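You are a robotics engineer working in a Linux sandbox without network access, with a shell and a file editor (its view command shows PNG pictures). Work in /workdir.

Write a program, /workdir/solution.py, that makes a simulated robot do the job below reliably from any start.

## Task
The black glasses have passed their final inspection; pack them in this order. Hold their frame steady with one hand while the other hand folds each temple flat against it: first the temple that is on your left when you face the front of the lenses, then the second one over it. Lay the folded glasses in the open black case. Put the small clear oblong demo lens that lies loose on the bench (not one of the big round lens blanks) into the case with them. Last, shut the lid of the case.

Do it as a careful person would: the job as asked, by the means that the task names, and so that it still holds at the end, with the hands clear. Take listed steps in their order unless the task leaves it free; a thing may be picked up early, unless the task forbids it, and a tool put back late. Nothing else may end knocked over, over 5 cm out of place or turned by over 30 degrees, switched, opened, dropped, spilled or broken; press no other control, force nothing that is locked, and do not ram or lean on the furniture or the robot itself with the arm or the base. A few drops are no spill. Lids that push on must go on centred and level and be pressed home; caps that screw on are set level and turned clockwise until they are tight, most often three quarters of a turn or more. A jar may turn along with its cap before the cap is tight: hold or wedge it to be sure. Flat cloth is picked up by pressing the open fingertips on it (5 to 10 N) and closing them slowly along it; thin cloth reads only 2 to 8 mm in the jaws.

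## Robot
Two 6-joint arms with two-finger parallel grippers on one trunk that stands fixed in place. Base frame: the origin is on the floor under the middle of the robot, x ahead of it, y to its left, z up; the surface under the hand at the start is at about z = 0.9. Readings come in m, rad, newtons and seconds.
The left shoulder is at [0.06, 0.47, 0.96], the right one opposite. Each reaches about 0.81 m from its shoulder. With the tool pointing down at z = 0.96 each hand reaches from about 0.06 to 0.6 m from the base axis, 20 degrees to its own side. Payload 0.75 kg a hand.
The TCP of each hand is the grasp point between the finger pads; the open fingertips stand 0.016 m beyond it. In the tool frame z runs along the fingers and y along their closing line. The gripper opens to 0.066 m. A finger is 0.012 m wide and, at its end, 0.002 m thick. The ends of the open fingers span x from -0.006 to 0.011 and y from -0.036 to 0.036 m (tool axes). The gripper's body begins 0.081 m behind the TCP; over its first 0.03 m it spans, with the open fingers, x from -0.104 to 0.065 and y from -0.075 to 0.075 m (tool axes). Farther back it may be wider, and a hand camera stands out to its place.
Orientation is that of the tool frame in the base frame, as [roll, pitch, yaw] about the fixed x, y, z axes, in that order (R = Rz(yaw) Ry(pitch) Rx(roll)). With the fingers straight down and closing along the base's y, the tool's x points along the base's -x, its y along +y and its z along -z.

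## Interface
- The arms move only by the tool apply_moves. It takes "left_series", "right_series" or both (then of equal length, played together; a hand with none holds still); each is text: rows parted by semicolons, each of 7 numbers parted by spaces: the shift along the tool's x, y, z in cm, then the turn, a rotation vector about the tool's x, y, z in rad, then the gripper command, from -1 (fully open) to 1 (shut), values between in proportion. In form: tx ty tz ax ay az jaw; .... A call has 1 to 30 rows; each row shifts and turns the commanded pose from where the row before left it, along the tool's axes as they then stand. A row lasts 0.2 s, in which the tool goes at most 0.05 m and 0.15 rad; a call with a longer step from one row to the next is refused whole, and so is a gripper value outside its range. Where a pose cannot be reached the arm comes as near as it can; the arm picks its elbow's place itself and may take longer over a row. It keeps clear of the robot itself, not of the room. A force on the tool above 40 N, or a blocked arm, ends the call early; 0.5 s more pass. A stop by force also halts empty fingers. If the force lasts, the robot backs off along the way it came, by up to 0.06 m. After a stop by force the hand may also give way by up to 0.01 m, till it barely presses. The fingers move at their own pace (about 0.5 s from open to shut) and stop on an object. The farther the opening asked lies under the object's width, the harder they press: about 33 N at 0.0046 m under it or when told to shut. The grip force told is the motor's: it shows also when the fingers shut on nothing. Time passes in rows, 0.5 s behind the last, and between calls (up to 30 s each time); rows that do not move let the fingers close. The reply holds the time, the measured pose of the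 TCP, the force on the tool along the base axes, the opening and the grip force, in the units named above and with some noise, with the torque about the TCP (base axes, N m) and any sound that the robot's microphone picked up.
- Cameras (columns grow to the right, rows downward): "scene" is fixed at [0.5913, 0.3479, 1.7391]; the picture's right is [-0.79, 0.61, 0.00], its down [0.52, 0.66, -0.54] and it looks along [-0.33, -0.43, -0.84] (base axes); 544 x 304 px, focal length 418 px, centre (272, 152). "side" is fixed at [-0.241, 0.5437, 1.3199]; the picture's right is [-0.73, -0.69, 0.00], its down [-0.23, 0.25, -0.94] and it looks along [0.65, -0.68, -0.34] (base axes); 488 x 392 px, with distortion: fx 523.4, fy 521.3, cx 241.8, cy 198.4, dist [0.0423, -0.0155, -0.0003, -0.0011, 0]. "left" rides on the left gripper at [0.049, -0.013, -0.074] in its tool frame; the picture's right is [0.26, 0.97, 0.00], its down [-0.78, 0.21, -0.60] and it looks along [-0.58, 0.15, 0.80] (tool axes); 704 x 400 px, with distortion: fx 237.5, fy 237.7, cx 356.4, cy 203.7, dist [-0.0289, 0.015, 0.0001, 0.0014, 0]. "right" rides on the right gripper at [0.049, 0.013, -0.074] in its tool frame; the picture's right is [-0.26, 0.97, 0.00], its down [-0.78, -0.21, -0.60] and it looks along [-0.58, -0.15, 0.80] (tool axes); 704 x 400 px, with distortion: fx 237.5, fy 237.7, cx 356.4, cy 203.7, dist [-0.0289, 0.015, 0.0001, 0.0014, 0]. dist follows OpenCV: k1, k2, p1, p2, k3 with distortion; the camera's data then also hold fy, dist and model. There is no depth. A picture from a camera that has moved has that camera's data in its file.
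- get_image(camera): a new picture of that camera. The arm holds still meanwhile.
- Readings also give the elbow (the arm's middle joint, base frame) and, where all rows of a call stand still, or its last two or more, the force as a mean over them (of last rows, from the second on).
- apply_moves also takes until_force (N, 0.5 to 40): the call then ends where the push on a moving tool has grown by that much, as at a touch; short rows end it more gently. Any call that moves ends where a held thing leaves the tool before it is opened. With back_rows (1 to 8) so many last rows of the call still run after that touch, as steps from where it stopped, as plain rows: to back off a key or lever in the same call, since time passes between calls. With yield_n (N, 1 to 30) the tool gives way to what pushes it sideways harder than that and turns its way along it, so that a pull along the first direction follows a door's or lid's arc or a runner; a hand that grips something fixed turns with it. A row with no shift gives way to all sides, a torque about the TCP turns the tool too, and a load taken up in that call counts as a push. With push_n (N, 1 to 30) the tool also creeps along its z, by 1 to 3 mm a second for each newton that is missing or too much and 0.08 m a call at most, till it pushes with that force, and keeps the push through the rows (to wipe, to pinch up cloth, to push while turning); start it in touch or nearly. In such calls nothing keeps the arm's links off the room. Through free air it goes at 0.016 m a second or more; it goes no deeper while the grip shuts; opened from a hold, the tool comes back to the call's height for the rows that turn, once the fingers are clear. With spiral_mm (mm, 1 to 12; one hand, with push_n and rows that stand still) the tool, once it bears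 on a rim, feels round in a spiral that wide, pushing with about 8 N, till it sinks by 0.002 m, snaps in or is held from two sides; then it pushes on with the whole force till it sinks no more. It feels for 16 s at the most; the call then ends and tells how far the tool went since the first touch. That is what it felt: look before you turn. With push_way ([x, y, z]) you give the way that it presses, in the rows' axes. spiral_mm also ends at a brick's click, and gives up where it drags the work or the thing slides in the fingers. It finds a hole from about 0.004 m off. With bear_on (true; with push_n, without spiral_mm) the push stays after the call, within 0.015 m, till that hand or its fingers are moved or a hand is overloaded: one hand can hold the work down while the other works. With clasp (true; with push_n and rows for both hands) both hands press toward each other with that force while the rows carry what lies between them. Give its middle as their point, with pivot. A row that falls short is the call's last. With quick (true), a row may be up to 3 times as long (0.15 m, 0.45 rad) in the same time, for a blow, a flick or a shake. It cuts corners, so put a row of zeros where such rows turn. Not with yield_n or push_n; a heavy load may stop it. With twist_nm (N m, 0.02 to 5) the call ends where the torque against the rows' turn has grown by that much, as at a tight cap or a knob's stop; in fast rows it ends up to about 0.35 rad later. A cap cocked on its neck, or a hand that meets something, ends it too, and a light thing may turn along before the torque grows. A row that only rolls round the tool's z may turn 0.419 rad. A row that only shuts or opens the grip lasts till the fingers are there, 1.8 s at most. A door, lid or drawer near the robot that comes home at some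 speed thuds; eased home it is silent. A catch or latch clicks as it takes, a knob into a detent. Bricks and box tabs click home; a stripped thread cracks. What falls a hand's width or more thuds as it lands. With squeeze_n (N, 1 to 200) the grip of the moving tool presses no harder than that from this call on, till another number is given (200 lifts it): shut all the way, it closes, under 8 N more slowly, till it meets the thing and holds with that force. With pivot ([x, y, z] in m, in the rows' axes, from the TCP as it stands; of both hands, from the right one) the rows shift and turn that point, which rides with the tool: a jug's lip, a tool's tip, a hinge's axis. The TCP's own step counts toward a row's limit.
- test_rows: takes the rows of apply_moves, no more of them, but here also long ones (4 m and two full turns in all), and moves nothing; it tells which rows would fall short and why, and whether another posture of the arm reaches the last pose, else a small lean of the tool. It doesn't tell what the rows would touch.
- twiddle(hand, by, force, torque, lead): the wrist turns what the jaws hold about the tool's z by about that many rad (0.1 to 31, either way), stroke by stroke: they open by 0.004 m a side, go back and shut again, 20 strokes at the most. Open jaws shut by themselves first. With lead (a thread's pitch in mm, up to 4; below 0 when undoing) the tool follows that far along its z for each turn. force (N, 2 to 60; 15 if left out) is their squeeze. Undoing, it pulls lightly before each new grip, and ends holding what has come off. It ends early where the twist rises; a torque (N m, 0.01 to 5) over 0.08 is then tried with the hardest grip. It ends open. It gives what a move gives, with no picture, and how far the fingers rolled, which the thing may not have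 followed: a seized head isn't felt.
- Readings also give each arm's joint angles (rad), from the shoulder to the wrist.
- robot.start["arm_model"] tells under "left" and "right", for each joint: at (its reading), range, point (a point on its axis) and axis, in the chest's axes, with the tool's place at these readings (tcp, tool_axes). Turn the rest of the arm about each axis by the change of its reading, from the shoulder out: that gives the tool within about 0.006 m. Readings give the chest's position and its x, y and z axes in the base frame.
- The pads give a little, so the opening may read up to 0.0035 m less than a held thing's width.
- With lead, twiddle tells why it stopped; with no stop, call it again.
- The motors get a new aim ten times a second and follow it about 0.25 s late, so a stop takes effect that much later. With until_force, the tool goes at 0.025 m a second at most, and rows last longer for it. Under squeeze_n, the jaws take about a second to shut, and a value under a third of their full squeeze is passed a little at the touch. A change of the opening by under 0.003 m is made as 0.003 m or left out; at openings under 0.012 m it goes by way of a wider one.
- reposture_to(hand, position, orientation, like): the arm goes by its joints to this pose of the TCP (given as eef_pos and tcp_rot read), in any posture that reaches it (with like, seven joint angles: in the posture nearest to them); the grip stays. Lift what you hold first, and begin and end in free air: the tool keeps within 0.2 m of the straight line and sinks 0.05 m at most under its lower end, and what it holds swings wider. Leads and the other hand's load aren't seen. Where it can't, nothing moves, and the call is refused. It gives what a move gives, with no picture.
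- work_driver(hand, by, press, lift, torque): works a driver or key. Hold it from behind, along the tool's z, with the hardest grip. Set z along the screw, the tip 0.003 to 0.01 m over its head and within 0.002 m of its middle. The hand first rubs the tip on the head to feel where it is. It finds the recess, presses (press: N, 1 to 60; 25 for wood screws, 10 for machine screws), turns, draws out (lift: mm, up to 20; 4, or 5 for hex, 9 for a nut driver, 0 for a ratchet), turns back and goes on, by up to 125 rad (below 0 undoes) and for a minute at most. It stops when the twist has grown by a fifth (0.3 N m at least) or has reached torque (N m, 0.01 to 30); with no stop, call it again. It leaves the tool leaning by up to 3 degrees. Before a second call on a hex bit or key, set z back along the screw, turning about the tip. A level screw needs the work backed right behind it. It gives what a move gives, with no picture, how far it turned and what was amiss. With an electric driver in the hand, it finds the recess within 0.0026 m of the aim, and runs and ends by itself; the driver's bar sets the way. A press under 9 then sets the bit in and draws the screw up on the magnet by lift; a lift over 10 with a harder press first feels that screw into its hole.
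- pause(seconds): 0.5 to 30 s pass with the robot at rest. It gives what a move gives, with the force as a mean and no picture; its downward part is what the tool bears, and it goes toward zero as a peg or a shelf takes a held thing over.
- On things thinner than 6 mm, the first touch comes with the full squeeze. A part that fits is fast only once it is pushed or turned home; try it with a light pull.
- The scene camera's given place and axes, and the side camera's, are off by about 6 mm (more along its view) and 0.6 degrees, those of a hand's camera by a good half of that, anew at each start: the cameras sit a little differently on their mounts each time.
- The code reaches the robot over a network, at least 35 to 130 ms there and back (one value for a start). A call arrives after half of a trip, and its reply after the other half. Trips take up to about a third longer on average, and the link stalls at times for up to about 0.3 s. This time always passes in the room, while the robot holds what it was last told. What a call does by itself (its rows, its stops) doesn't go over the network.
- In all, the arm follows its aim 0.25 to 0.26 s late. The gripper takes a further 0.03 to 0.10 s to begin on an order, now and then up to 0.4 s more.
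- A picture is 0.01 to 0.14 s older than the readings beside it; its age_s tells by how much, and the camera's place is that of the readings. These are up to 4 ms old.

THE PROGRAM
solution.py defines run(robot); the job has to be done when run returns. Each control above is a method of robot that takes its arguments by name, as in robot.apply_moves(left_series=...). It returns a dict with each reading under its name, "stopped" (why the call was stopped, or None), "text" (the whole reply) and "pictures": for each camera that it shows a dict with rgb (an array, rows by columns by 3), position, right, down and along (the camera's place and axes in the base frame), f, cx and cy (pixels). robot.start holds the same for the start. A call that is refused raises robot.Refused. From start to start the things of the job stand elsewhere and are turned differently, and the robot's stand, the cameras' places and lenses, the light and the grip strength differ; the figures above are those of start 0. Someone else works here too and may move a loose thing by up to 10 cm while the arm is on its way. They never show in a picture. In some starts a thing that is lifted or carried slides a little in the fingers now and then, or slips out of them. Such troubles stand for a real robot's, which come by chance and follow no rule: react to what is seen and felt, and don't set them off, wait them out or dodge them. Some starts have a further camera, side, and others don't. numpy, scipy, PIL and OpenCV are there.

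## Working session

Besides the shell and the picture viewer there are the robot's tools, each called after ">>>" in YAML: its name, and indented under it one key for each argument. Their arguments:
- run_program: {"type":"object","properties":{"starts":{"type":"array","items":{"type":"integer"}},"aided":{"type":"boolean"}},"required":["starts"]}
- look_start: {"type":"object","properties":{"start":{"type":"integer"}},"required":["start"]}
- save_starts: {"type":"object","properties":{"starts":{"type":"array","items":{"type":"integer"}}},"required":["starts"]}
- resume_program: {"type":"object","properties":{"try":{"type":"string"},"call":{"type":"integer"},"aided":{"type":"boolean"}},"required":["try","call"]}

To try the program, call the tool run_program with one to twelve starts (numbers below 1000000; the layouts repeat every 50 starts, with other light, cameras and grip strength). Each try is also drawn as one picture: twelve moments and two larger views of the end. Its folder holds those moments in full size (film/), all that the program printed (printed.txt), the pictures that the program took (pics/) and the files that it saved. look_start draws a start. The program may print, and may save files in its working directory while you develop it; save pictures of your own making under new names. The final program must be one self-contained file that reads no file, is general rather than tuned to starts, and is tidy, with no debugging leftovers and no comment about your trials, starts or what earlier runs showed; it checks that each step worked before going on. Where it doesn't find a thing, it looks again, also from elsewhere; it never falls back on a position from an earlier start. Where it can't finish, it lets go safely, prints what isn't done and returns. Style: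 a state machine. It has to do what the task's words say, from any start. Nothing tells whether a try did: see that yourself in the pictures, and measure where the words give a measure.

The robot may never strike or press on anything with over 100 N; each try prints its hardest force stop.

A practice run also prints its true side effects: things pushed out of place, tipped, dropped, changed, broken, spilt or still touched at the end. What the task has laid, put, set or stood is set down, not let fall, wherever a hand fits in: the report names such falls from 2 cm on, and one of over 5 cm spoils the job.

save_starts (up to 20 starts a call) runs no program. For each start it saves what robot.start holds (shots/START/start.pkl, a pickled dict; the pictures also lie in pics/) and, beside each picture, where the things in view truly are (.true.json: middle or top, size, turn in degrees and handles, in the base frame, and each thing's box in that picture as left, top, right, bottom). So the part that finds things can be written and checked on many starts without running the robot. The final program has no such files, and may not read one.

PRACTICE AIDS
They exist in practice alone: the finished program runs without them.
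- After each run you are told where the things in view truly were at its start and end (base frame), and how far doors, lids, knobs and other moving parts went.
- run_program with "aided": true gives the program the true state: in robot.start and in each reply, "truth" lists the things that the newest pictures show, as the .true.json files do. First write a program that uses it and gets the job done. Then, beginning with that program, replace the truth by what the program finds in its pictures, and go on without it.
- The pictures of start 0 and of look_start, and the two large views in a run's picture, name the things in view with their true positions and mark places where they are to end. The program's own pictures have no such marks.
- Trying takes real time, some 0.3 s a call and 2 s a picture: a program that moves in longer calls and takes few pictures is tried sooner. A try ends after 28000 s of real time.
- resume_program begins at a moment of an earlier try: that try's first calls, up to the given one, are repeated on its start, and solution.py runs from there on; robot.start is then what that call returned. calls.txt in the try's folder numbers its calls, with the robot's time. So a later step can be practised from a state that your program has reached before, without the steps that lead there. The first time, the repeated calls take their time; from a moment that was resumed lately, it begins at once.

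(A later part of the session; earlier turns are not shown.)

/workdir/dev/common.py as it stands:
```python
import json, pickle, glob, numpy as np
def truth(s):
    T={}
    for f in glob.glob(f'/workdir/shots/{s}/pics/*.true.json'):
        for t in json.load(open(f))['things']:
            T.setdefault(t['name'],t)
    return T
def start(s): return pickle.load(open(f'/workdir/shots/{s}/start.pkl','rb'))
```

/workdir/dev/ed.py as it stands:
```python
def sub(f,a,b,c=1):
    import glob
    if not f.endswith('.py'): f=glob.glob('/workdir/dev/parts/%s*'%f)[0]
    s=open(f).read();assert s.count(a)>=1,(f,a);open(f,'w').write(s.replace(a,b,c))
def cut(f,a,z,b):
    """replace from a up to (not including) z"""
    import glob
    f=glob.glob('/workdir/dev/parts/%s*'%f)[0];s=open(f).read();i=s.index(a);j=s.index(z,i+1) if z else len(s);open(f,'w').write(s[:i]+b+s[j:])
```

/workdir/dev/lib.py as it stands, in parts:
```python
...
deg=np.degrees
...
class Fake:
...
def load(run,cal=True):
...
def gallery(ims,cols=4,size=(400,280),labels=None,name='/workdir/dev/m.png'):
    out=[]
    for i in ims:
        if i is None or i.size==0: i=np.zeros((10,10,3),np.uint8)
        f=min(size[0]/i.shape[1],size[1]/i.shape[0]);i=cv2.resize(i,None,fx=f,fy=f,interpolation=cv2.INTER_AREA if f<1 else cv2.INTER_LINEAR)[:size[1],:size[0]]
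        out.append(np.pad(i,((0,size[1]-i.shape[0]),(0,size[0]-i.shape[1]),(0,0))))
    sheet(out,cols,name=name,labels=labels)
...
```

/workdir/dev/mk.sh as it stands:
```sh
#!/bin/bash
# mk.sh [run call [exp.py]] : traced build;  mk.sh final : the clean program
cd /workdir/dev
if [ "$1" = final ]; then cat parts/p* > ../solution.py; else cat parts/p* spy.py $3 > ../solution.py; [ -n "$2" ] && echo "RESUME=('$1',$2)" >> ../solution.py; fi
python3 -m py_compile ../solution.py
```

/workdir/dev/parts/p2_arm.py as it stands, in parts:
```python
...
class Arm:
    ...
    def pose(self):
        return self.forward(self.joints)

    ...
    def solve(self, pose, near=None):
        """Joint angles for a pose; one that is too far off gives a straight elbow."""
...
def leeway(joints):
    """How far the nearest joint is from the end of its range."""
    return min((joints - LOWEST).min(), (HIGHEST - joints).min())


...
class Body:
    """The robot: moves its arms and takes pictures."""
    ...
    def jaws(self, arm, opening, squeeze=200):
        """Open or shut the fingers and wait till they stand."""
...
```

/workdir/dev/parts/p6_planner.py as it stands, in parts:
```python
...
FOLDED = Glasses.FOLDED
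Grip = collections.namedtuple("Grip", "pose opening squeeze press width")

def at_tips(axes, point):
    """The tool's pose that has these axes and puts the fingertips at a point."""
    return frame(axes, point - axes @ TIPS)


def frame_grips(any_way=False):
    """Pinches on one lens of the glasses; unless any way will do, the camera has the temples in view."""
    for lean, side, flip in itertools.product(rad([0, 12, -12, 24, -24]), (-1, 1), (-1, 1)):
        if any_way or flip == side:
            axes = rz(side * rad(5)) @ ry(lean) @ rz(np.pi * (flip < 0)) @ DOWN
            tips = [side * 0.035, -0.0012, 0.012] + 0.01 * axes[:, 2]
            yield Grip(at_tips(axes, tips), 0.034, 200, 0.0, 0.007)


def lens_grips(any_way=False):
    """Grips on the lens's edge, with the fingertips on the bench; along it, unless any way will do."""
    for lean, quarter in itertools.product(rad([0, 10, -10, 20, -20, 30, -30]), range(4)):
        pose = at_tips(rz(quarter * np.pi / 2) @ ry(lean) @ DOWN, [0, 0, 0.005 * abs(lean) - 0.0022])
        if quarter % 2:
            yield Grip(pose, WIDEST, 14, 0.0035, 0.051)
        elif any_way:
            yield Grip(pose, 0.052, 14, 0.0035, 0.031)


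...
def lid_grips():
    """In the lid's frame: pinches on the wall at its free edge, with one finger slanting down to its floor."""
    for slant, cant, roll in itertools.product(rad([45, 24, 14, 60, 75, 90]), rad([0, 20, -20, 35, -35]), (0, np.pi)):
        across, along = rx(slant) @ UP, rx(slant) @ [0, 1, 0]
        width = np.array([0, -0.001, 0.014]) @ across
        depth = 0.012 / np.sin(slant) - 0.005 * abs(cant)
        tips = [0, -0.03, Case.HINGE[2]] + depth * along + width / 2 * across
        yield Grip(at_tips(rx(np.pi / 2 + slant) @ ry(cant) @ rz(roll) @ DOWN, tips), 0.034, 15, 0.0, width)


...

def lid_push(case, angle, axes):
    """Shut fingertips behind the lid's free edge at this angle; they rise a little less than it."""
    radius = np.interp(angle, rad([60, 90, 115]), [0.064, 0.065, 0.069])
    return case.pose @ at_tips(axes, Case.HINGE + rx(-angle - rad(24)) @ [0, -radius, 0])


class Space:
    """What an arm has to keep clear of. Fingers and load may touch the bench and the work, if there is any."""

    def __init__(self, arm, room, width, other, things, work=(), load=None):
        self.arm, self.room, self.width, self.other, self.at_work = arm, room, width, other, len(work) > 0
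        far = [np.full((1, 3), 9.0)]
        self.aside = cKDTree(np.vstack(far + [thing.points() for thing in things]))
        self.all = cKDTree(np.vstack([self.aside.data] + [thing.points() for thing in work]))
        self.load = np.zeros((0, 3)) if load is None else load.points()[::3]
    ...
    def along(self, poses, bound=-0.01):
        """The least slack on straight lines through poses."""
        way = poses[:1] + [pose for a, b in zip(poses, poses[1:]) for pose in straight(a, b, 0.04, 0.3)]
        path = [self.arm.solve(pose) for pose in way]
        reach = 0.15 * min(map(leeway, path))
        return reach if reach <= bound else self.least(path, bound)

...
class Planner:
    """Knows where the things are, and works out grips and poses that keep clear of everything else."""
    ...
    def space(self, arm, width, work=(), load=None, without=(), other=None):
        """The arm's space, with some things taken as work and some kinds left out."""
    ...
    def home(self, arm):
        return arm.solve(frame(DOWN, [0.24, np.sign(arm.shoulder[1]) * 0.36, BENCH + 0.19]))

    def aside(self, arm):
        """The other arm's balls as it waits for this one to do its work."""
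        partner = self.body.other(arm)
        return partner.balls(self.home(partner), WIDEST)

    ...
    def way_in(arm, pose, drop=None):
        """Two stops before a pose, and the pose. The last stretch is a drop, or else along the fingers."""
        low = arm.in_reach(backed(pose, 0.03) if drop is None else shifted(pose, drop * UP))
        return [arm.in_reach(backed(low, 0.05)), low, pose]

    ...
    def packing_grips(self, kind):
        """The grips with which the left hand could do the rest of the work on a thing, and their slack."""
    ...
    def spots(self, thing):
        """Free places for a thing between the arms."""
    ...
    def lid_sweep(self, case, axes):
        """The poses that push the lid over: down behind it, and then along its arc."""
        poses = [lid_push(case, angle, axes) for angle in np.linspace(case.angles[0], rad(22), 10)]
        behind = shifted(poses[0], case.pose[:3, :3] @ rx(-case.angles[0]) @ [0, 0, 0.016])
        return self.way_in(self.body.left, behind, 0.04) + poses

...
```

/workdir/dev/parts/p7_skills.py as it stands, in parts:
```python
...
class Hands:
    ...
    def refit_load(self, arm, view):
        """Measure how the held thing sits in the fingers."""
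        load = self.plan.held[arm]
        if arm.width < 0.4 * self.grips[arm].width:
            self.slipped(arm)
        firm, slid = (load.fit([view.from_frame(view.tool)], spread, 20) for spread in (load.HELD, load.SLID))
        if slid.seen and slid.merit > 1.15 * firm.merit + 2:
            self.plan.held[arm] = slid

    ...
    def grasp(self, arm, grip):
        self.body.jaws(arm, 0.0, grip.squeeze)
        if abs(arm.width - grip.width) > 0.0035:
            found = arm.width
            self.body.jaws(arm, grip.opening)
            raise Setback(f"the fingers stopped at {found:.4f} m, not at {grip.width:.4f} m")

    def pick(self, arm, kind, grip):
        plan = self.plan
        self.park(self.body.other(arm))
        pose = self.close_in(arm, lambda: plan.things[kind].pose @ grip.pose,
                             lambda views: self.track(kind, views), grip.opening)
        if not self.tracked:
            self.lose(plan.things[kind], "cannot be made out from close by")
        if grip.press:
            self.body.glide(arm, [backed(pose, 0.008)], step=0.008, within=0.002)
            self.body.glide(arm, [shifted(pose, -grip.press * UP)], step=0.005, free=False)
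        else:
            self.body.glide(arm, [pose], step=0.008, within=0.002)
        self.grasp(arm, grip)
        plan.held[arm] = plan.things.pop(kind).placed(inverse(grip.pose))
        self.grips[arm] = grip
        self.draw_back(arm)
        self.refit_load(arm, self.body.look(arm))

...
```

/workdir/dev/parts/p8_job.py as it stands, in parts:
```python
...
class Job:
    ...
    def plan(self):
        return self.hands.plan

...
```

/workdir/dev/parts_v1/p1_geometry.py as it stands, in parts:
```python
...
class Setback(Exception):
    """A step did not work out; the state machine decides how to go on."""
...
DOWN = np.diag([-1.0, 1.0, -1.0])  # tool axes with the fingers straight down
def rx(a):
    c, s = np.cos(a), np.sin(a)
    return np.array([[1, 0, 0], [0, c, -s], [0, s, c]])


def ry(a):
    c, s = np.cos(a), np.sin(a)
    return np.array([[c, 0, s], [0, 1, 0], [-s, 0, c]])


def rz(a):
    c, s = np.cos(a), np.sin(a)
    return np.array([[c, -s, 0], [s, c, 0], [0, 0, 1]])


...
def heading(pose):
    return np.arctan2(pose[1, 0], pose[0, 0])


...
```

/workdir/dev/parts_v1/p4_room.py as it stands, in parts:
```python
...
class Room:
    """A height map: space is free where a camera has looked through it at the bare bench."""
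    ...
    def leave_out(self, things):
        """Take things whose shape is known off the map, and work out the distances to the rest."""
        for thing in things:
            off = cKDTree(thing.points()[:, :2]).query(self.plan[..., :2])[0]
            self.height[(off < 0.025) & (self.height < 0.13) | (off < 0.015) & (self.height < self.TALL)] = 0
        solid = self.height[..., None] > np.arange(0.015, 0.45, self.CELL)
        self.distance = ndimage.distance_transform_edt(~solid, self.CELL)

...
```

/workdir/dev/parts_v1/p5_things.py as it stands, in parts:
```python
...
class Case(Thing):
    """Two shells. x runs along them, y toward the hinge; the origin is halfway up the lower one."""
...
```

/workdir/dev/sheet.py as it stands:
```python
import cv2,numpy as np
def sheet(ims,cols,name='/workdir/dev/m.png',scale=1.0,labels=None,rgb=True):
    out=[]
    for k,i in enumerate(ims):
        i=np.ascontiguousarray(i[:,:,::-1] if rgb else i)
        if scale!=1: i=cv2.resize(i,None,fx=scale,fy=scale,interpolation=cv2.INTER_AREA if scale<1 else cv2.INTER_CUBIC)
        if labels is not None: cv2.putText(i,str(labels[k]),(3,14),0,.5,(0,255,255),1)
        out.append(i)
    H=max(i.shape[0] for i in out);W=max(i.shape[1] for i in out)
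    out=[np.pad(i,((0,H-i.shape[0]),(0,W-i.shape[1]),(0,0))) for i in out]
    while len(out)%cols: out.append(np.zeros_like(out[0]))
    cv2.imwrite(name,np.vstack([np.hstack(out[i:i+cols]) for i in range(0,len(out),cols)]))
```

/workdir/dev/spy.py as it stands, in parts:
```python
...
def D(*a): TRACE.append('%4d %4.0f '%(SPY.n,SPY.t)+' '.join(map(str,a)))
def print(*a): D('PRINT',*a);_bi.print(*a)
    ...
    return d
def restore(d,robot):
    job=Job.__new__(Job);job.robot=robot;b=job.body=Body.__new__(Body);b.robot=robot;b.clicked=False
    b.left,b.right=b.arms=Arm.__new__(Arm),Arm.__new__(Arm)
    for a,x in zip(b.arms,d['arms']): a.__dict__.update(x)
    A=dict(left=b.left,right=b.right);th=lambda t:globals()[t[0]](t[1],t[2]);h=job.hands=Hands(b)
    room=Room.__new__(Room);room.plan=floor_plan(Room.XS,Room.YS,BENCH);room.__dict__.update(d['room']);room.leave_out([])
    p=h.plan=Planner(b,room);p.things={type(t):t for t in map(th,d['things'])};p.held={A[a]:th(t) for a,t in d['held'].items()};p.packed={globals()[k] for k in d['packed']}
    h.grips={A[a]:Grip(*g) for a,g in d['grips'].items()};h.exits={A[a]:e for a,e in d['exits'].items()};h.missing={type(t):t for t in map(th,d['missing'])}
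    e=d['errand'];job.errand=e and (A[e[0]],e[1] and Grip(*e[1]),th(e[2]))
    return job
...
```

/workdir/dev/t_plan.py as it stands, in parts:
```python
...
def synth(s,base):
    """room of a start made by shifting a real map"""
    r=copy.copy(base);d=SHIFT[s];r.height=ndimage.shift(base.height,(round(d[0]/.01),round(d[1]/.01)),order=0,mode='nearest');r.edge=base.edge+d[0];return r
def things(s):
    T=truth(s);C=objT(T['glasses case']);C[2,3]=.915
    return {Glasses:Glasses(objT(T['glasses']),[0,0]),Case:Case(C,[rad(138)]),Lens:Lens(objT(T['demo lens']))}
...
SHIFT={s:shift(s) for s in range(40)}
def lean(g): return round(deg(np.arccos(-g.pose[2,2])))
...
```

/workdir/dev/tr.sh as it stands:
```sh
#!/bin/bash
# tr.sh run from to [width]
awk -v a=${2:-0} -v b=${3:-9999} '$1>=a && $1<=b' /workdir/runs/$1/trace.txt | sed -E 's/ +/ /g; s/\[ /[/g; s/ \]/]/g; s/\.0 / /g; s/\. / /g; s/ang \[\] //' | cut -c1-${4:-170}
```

View /workdir/dev/m.png

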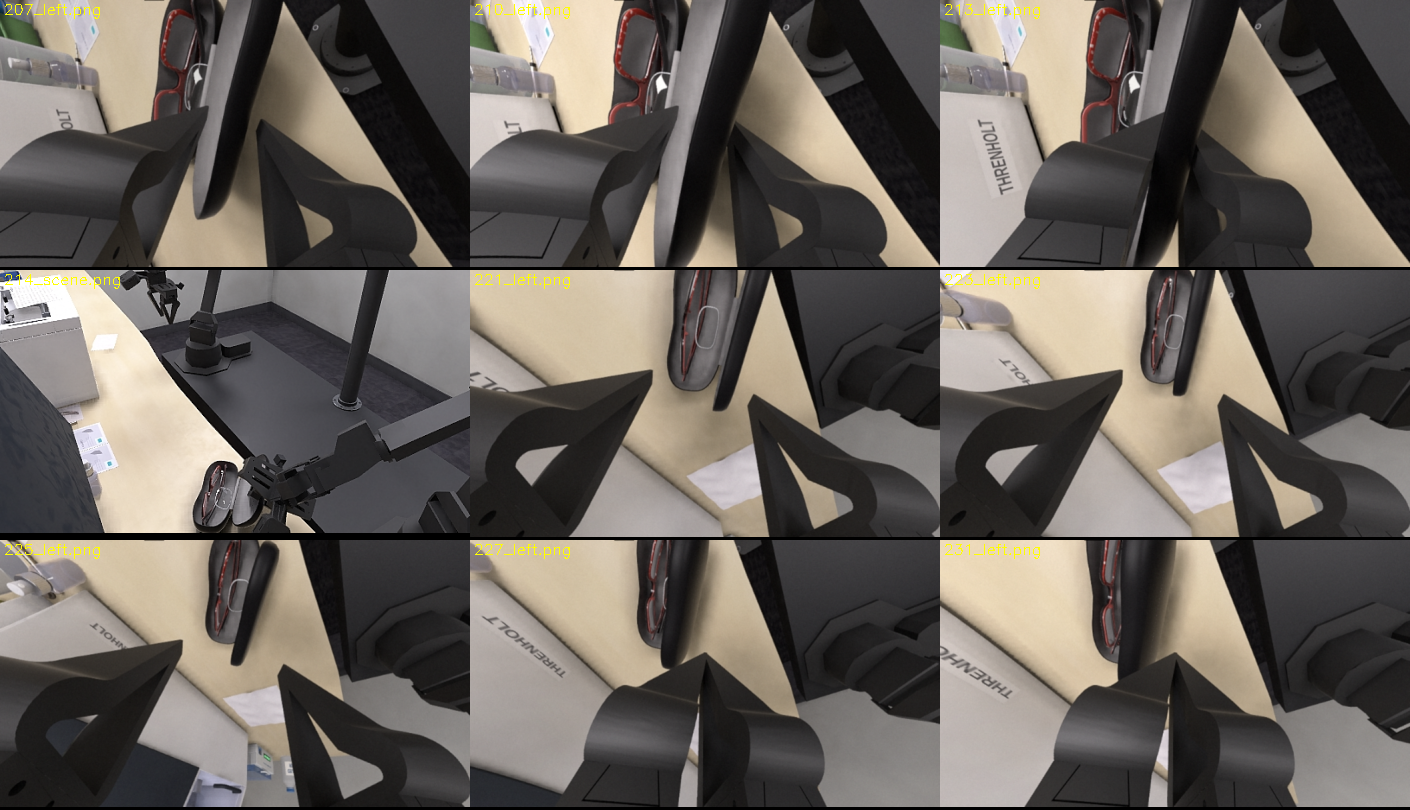

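```bash
cd /workdir/dev; cat > /tmp/e.py <<'E'
import sys;sys.path.insert(0,'/workdir/dev')
from ed import *
cut('p6','def lid_push(','class Space','''def lid_push(case, angle, axes):
    """Shut fingertips on the lid's back at this angle; as it turns, they slide a little toward its hinge."""
    out, back = (np.interp(angle, rad([0, 35, 70]), mm) / 1000 for mm in ([51, 53, 60], [19, 22, 26]))
    return case.pose @ at_tips(axes, Case.HINGE + rx(-angle) @ [0, -out, back])


''')
sub('p6','np.linspace(case.angles[0], rad(22), 10)','np.linspace(case.angles[0], rad(3), 10)')
sub('p6','"pose opening squeeze press width"','"pose opening squeeze press widths"')
sub('p6','0.034, 200, 0.0, 0.007)','0.034, 200, 0.0, (0.0035, 0.0105))')
sub('p6','WIDEST, 14, 0.0035, 0.051)','WIDEST, 14, 0.0035, (0.0475, 0.0545))')
sub('p6','0.052, 14, 0.0035, 0.031)','0.052, 14, 0.0035, (0.0275, 0.0345))')
sub('p6','''        yield Grip(at_tips(rx(np.pi / 2 + slant) @ ry(cant) @ rz(roll) @ DOWN, tips), 0.034, 15, 0.0, width)''','''        pose = at_tips(rx(np.pi / 2 + slant) @ ry(cant) @ rz(roll) @ DOWN, tips)
        yield Grip(pose, 0.034, 15, 0.0, (0.0015, 0.019))''')
sub('p7','if arm.width < 0.4 * self.grips[arm].width:','if arm.width < 0.8 * self.grips[arm].widths[0]:')
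cut('p7','        if abs(arm.width - grip.width) > 0.0035:','    def pick(','''        width = arm.width
        if not grip.widths[0] < width < grip.widths[1]:
            self.body.jaws(arm, grip.opening)
            raise Setback(f"the grip has missed: the fingers stopped {width * 1000:.0f} mm apart")

''')
sub('spy.py',"h.grips={A[a]:Grip(*g) for","h.grips={A[a]:_G(g) for")
sub('spy.py',"e[1] and Grip(*e[1])","e[1] and _G(e[1])")
sub('spy.py',"def restore(","def _G(g): return Grip(*g[:4],g[4] if isinstance(g[4],tuple) else (g[4]-.0035,g[4]+.0035))\ndef restore(")
E
python3 /tmp/e.py
cat > x_lid.py <<'E'

_lg=Planner.lid_grip
def _lg2(s):
    g,a=_lg(s);D('  lidgrip goal %.0f phi %.0f cant %.0f'%(np.degrees(a),np.degrees(np.arctan2(g.pose[2,2],g.pose[1,2])),np.degrees(np.arcsin(g.pose[0,2]))));return g,a
Planner.lid_grip=_lg2
E
cat x_lid.py >> spy.py; grep RAISE ../runs/017_start2/trace.txt | head -1; grep RAISE ../runs/016_start0/trace.txt | head -1; ./mk.sh 017_start1 160
```

```text
 144  227 RAISE_LID cpu 21 | sses [443 143 921] y-131.0 t0 l 89.0 r 85.2 lens [463 125 911] y-129.0 t20 case [453 135 915] y48.0 t0 b 138.0
 134  193 RAISE_LID cpu 14 | sses [431 150 921] y45.0 t0 l 89.0 r 85.1 lens [412 169 911] y-132.0 t19 case [422 156 915] y46.0 t0 b 138.0
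```

>>> resume_program:
  try: "017_start1"
  call: 160
  aided: true

```text
start 1: the program ran to its end; ended at 281 s after 33 calls; force stops 0; side effects: none; picture: runs/020_start1/film.png
truly, at the start (base frame, m): glasses middle [0.39, -0.067, 0.918], turned -120.0 degrees; left temple middle [0.487, -0.042, 0.907], turned to 0.0 degrees (shut 0.0, open 89.0); right temple middle [0.417, -0.163, 0.907], turned to 0.0 degrees (shut 0.0, open 89.0); black glasses case top [0.469, 0.257, 0.903], turned 142.0 degrees; demo lens middle [0.471, -0.276, 0.902], turned -161.0 degrees; glasses case middle [0.468, 0.256, 0.915], turned 142.0 degrees; black case lid middle [0.422, 0.196, 0.946], turned to 138.0 degrees (shut 0.0, open 138.0); spray button middle [0.67, 0.114, 0.982], slid to -0.0 (shut 0.0, open 0.005)
truly, at the end (base frame, m): glasses middle [0.478, 0.269, 0.921], turned 142.0 degrees; left temple middle [0.473, 0.259, 0.91], turned to 89.0 degrees (shut 0.0, open 89.0); right temple middle [0.467, 0.258, 0.91], turned to 85.1 degrees (shut 0.0, open 89.0); black glasses case top [0.471, 0.26, 0.903], turned 142.0 degrees; demo lens middle [0.46, 0.247, 0.91], turned 144.0 degrees; glasses case middle [0.47, 0.259, 0.915], turned 142.0 degrees; black case lid middle [0.47, 0.26, 0.944], turned to -0.0 degrees (shut 0.0, open 138.0); lens cloth middle [0.462, -0.575, 0.901], its own corners [[0.45, -0.501, 0.903], [0.398, -0.615, 0.902], [0.473, -0.647, 0.903], [0.523, -0.534, 0.9]], 97% lying open; order card middle [0.641, -0.467, 1.148], turned -89.0 degrees; used lens block middle [0.534, -0.605, 0.904], turned -90.0 degrees
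truly, parts that move: left temple turns from 0 (shut) to 89 (open) degrees: 0 at the start, 0 to 89 on the way, 89 at the end; right temple turns from 0 (shut) to 89 (open) degrees: 0 at the start, 0 to 85.2 on the way, 85.1 at the end; black case lid turns from 0 (shut) to 138 (open) degrees: 138 at the start, -0 to 138 on the way, -0 at the end; spray button slides from 0 (shut) to 5 (open) mm: -0 at the start, -0 to -0 on the way, -0 at the end; pliers handle turns from 0 (shut) to 30 (open) degrees: 0 at the start, 0 to 0 on the way, 0 at the end
The glasses and the lens are packed.
```

```bash
cd /workdir/dev; ./tr.sh 020_start1 0 9999 190
```

```text
 160 227 RECOVER cpu 0 | sses [478 265 921] y142 t0 l 89 r 85.1 lens [459 244 910] y144 t19 case [469 256 915] y142 t0 b 138.0
 160 227 RAISE_LID cpu 0 | sses [478 265 921] y142 t0 l 89 r 85.1 lens [459 244 910] y144 t19 case [469 256 915] y142 t0 b 138.0
 160 227 lidgrip goal 76 phi 45 cant 0
 162 231 track Case [470.5 252.7 915.7] rot [0.2 0 141.7] ang [138.9] sup 0.62/97 newest 0.62/97
 166 234 track Case [470.3 252.6 915.7] rot [-0 -0 141.8] ang [138.7] sup 0.62/180 newest 0.59/82
 169 239 grasp left 0.0109
 179 259 lid Case [470.9 256 916.] rot [-0.1 -0.1 141.6] ang [75.3] sup 0.66/259
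 179 259 SHUT_LID cpu 1 | sses [478 269 921] y142 t0 l 89 r 85.1 lens [460 247 910] y144 t18 case [470 259 915] y142 t0 b 74.4
 181 261 track Case [470.9 255.3 917.] rot [-0.3 -0.1 141.5] ang [75.7] sup 0.55/58 newest 0.55/58
 183 262 track Case [471 255.3 916.8] rot [-0.3 -0.1 141.5] ang [75.7] sup 0.58/106 newest 0.57/48
 185 269 heard: click
 192 277 lid Case [470.7 255.6 916.8] rot [-0.3 -0.1 141.9] ang [0.] sup 0.00/0
 192 277 FINISH cpu 1 | sses [478 269 921] y142 t0 l 89 r 85.1 lens [460 247 910] y144 t18 case [470 259 915] y142 t0 b -0.0
 193 281 PRINT The glasses and the lens are packed.
 193 281 END real 68 s, cpu 1 s | sses [478 269 921] y142 t0 l 89 r 85.1 lens [460 247 910] y144 t18 case [470 259 915] y142 t0 b -0.0
```

```bash
cd /workdir/dev; python3 - <<'E'
from lib import *
ims=[];lab=[]
for s in(10,26,36,33):
    for c in('scene','left'):
        ims.append(start(s)['pictures'][c]['rgb'][...,:3]);lab.append('%d %s'%(s,c))
    T=truth(s);print(s,[(n,T[n]['centre'],T[n]['yaw'],T[n]['tilt']) for n in('glasses','glasses case','demo lens')])
gallery(ims,2,(600,340),lab)
E
```

```text
10 [('glasses', [0.449, -0.147, 0.918], 101.0, 0), ('glasses case', [0.406, 0.066, 0.915], 127.0, 0), ('demo lens', [0.345, -0.274, 0.902], -105.0, 0)]
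26 [('glasses', [0.385, -0.068, 0.918], -91.0, 0), ('glasses case', [0.432, 0.127, 0.915], -144.0, 0), ('demo lens', [0.466, -0.188, 0.902], -22.0, 0)]
36 [('glasses', [0.366, -0.08, 0.918], -93.0, 0), ('glasses case', [0.549, 0.223, 0.932], -44.0, 42), ('demo lens', [0.403, -0.339, 0.902], 156.0, 0)]
33 [('glasses', [0.36, -0.115, 0.918], -132.0, 0), ('glasses case', [0.43, 0.088, 0.915], -86.0, 0), ('demo lens', [0.407, -0.368, 0.902], -100.0, 0)]
```

View /workdir/dev/m.png

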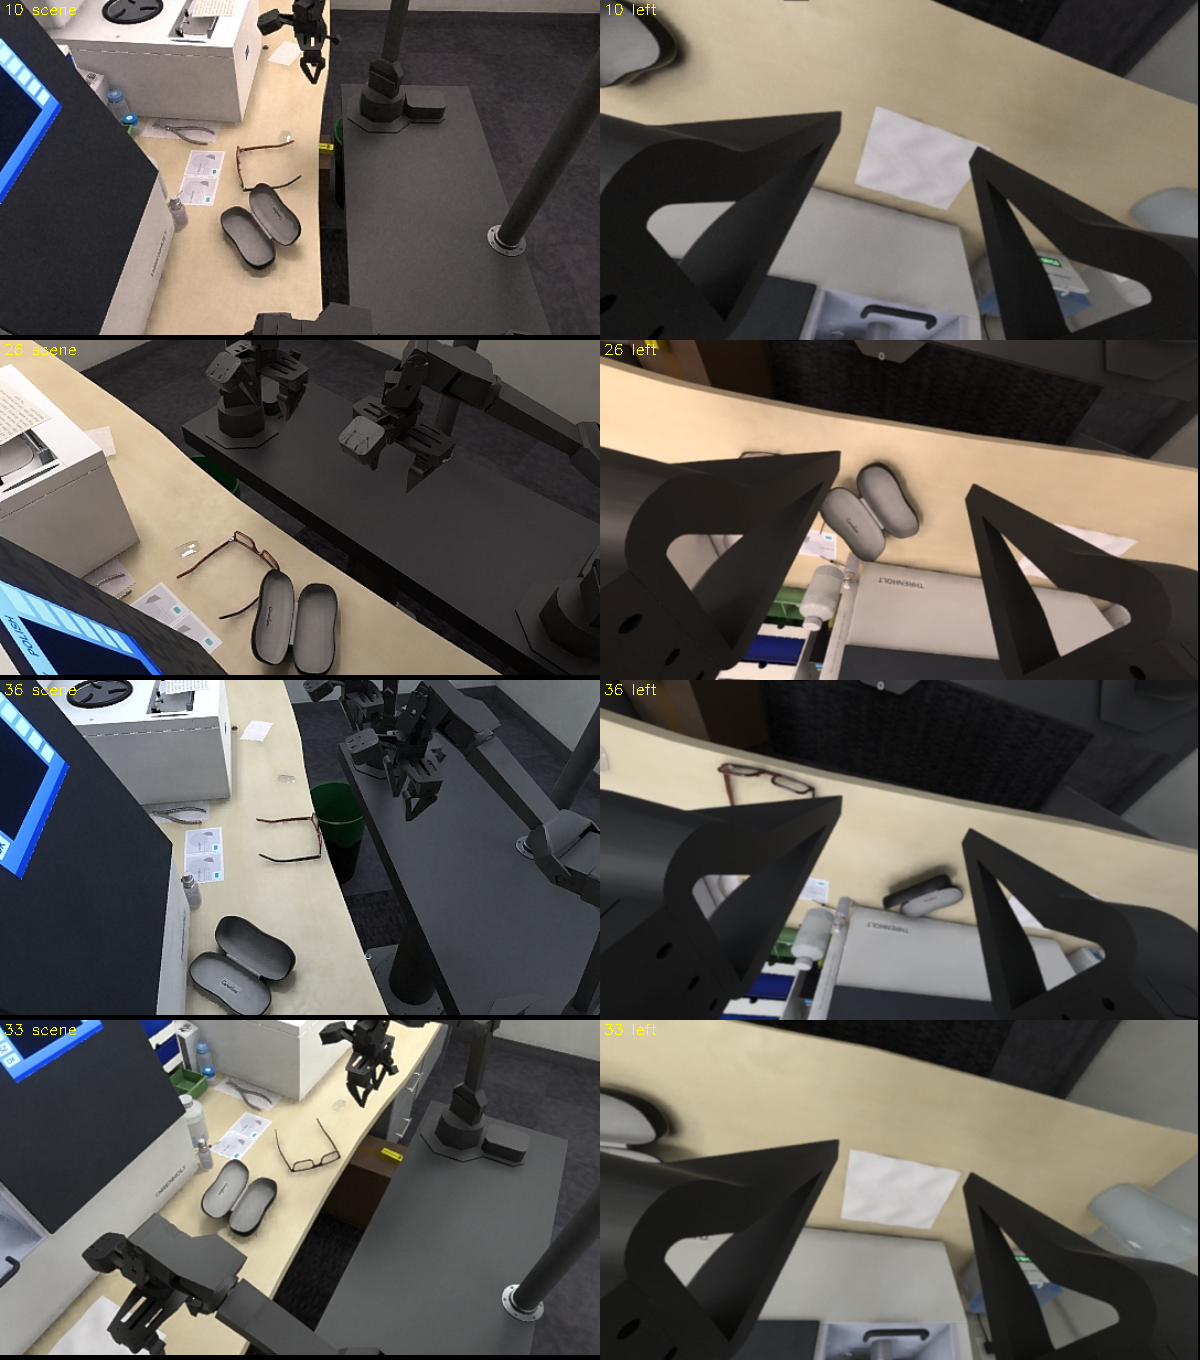

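```bash
cd /workdir/dev; cat > /tmp/e.py <<'E'
import sys;sys.path.insert(0,'/workdir/dev')
from ed import *
sub('p6','itertools.product(rad([0, 12, -12, 24, -24]), (-1, 1), (-1, 1))','itertools.product(rad([0, 12, -12, 24, -24, 34, -34]), (-1, 1), (-1, 1))')
E
python3 /tmp/e.py; python3 t_plan.py 10 26 33 38 36 4; cat > t_dbg.py <<'E'
from t_plan import *
base=Room.__new__(Room);base.__dict__.update(pickle.load(open('room0.pkl','rb')));base.height[(base.height<.13)&(base.plan[...,0]<.48)]=0
s=int(sys.argv[1]);b=Body(Fake(start(s)));r=synth(s,base);P=Planner(b,r);P.things=things(s);r.leave_out(P.things.values())
for a in b.arms: a.read=P.home(a)
G=P.packing_grips(Glasses);print(r.edge,[(lean(g),np.sign(g.pose[0,3]),np.sign(g.pose[0,2]),round(v*1e3)) for g,v in G])
S=list(P.spots(P.things[Glasses]));print(len(S))
R=[]
for sp in S:
    for g,v in G:
        w=P.way_in(b.left,sp.pose@g.pose);lw=min(leeway(b.left.solve(p)) for p in w)
        if lw>-.05: R.append((P.space(b.left,g.opening,[sp],other=P.aside(b.left)).along(w,-1),lw,*sp.pose[:2,3],deg(heading(sp.pose)),lean(g)))
R=np.array(R);print(R[np.argsort(-R[:,0])[:12]])
E
python3 t_dbg.py 10
```

```text
10 12g !!norelay | 14g relay r10 12 (0.32 -0.08 -100) lean 20 sl 12 | lid 76 phi 45 cant -20 push 20
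26 13g lean 12 sl 2 st12 sw12 | 14g relay r20 12 (0.37 -0.02 -20) lean 10 sl 12 | lid 82 phi 60 cant -35 push 36
33 13g relay r0 12 (0.43 -0.04 180) lean 34 sl 12 st12 sw12 | 14g relay r0 12 (0.37 -0.02 -80) lean 20 sl 12 | lid 76 phi 75 cant 0 push 20
38 10g relay r0 12 (0.40 -0.02 -100) lean 24 sl 12 st12 sw12 | 14g relay r30 11 (0.44 -0.00 -160) lean 20 sl 12 | lid 94 phi 90 cant 0 push 36
36 10g relay r12 12 (0.42 -0.00 -100) lean 24 sl 12 st12 sw12 | 14g relay r20 12 (0.44 -0.00 160) lean 30 sl 12 | lid 76 phi 45 cant 35 push 20
4 13g relay r0 12 (0.39 -0.04 -100) lean 12 sl 12 st12 sw12 | 14g relay r20 12 (0.39 -0.00 -20) lean 10 sl 12 | lid 76 phi 45 cant 20 push 0
0.26000000000000006 [(0, np.float64(-1.0), np.float64(0.0), 3), (12, np.float64(-1.0), np.float64(-1.0), 12), (12, np.float64(-1.0), np.float64(1.0), 12), (12, np.float64(1.0), np.float64(1.0), 12), (24, np.float64(-1.0), np.float64(-1.0), 12), (24, np.float64(1.0), np.float64(-1.0), 3), (24, np.float64(-1.0), np.float64(1.0), 6), (24, np.float64(1.0), np.float64(1.0), 12), (34, np.float64(-1.0), np.float64(-1.0), 12), (34, np.float64(1.0), np.float64(-1.0), 12), (34, np.float64(-1.0), np.float64(1.0), 4), (34, np.float64(1.0), np.float64(1.0), 0)]
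21
[[  -0.0025   -0.0169    0.32     -0.14   -100.       24.    ]
 [  -0.0051    0.145     0.4      -0.1     160.       34.    ]
 [  -0.0119    0.1074    0.3      -0.14   -100.       24.    ]
 [  -0.0135   -0.045     0.44     -0.1     160.       34.    ]
 [  -0.0149    0.2715    0.32     -0.14   -100.       34.    ]
 [  -0.0179    0.1391    0.44     -0.12    140.       34.    ]
 [  -0.0179    0.0623    0.42     -0.1     160.       34.    ]
 [  -0.0308    0.3601    0.3      -0.14   -100.       34.    ]]
```

```bash
cd /workdir/dev; python3 t_dbg.py 26 | tail -14; python3 -c "
from t_plan import *
print(SHIFT[26],SHIFT[10],[ (n,t.get('centre')) for n,t in truth(26).items()])"
```

```text
0.3100000000000001 [(0, np.float64(-1.0), np.float64(0.0), 12), (0, np.float64(1.0), np.float64(0.0), 12), (12, np.float64(-1.0), np.float64(-1.0), 12), (12, np.float64(1.0), np.float64(-1.0), 12), (12, np.float64(-1.0), np.float64(1.0), 12), (12, np.float64(1.0), np.float64(1.0), 12), (24, np.float64(-1.0), np.float64(-1.0), 12), (24, np.float64(1.0), np.float64(-1.0), 12), (24, np.float64(-1.0), np.float64(1.0), 12), (24, np.float64(1.0), np.float64(1.0), 12), (34, np.float64(-1.0), np.float64(-1.0), 12), (34, np.float64(1.0), np.float64(-1.0), 12), (34, np.float64(1.0), np.float64(1.0), 0)]
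63
[0.05 0.  ] [ 0.   -0.05] [('glasses', [0.385, -0.068, 0.918]), ('left temple', [0.457, 0.001, 0.907]), ('right temple', [0.455, -0.139, 0.907]), ('black glasses case', None), ('demo lens', [0.466, -0.188, 0.902]), ('glasses case', [0.432, 0.127, 0.915]), ('black case lid', [0.477, 0.066, 0.946]), ('spray button', [0.62, 0.064, 0.982]), ('lens envelope', [0.597, -0.12, 0.9]), ('lens spray', [0.62, 0.064, 0.938])]Traceback (most recent call last):
  File "/workdir/dev/t_dbg.py", line 12, in <module>
    R=np.array(R);print(R[np.argsort(-R[:,0])[:12]])
                                      ~^^^^^
IndexError: too many indices for array: array is 1-dimensional, but 2 were indexed
```

```bash
cd /workdir/dev; cat t_pack.py; for r in 016_start0 017_start1 017_start2 017_start3; do grep -E "packed " ../runs/$r/trace.txt | sed -E 's/ +/ /g'; done
```

```text
from lib import *
import time
def gl(T): return Glasses(objT(T['glasses']),rad([T['left temple']['now'],T['right temple']['now']]))
for run,NS in(('016_start0',[(83,85),(132,134)]),('016_start1',[(147,149),(207,209),(179,),(182,186),(157,159,161),(217,219,221),tuple(range(25))])):
    L,b,V=load(run)
    for ns in NS:
        W=[v for v in V if v.n in ns];g=gl(W[-1].truth);t=time.time();f=g.settle(W,Glasses.PACKED);t=time.time()-t;r=g.placed(g.pose@frame(rz(np.pi),[0,.008,0])).settle(W,Glasses.PACKED)
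        print(ns[:3],show(f,g.pose),'| flipped %.2f %d'%(r.support,r.probes),'%.2fs'%t)
 85 128 packed Glasses [ 3.1 -8.1 8.3] rot [ 0.6 -1.7 0.3] ang [86.1 85. ] sup 0.00/0 0.59
 134 193 packed Glasses [ 2.6 -9.8 5.9] rot [-0.5 -0.3 -0.6] ang [87.7 86.4] sup 0.00/0 0.57
 134 193 packed Lens [ 2.7 15.8 -1.2] rot [ 5.3 7.1 -3.3] ang [] sup 0.00/0 0.39
 108 160 packed Glasses [ -1.4 -11.6 -1.4] rot [-3.7 4.8 -0.8] ang [88.3 84.9] sup 0.00/0 0.63
 160 227 packed Glasses [ -2.1 -14.1 0.1] rot [-1.7 4.7 -1.6] ang [88.1 85.1] sup 0.00/0 0.67
 160 227 packed Lens [ 0.4 14.5 -6. ] rot [-20.5 0.7 1.3] ang [] sup 0.00/0 0.66
 81 137 packed Glasses [ 0.8 12.3 5.5] rot [ -1.1 4.1 -179.4] ang [89. 85.2] sup 0.00/0 0.55
 144 227 packed Lens [ -1.2 -11.6 -1.1] rot [ -19.3 -2.9 -179.2] ang [] sup 0.00/0 0.77
 144 227 packed Glasses [-1. 13.3 8.1] rot [ -0.9 0.5 -179.6] ang [88.8 85.1] sup 0.00/0 0.74
 105 171 packed Glasses [ -2.5 -12.1 4.7] rot [ 2.9 -1.3 -0.9] ang [88.9 85.1] sup 0.00/0 0.73
 174 251 packed Glasses [ -2.6 -13.2 5.5] rot [ 0.7 -1. 0.1] ang [88.7 85.3] sup 0.00/0 0.77
 174 251 packed Lens [-0.8 2.5 -6.9] rot [33.7 2.3 -4.2] ang [] sup 0.00/0 0.44
```

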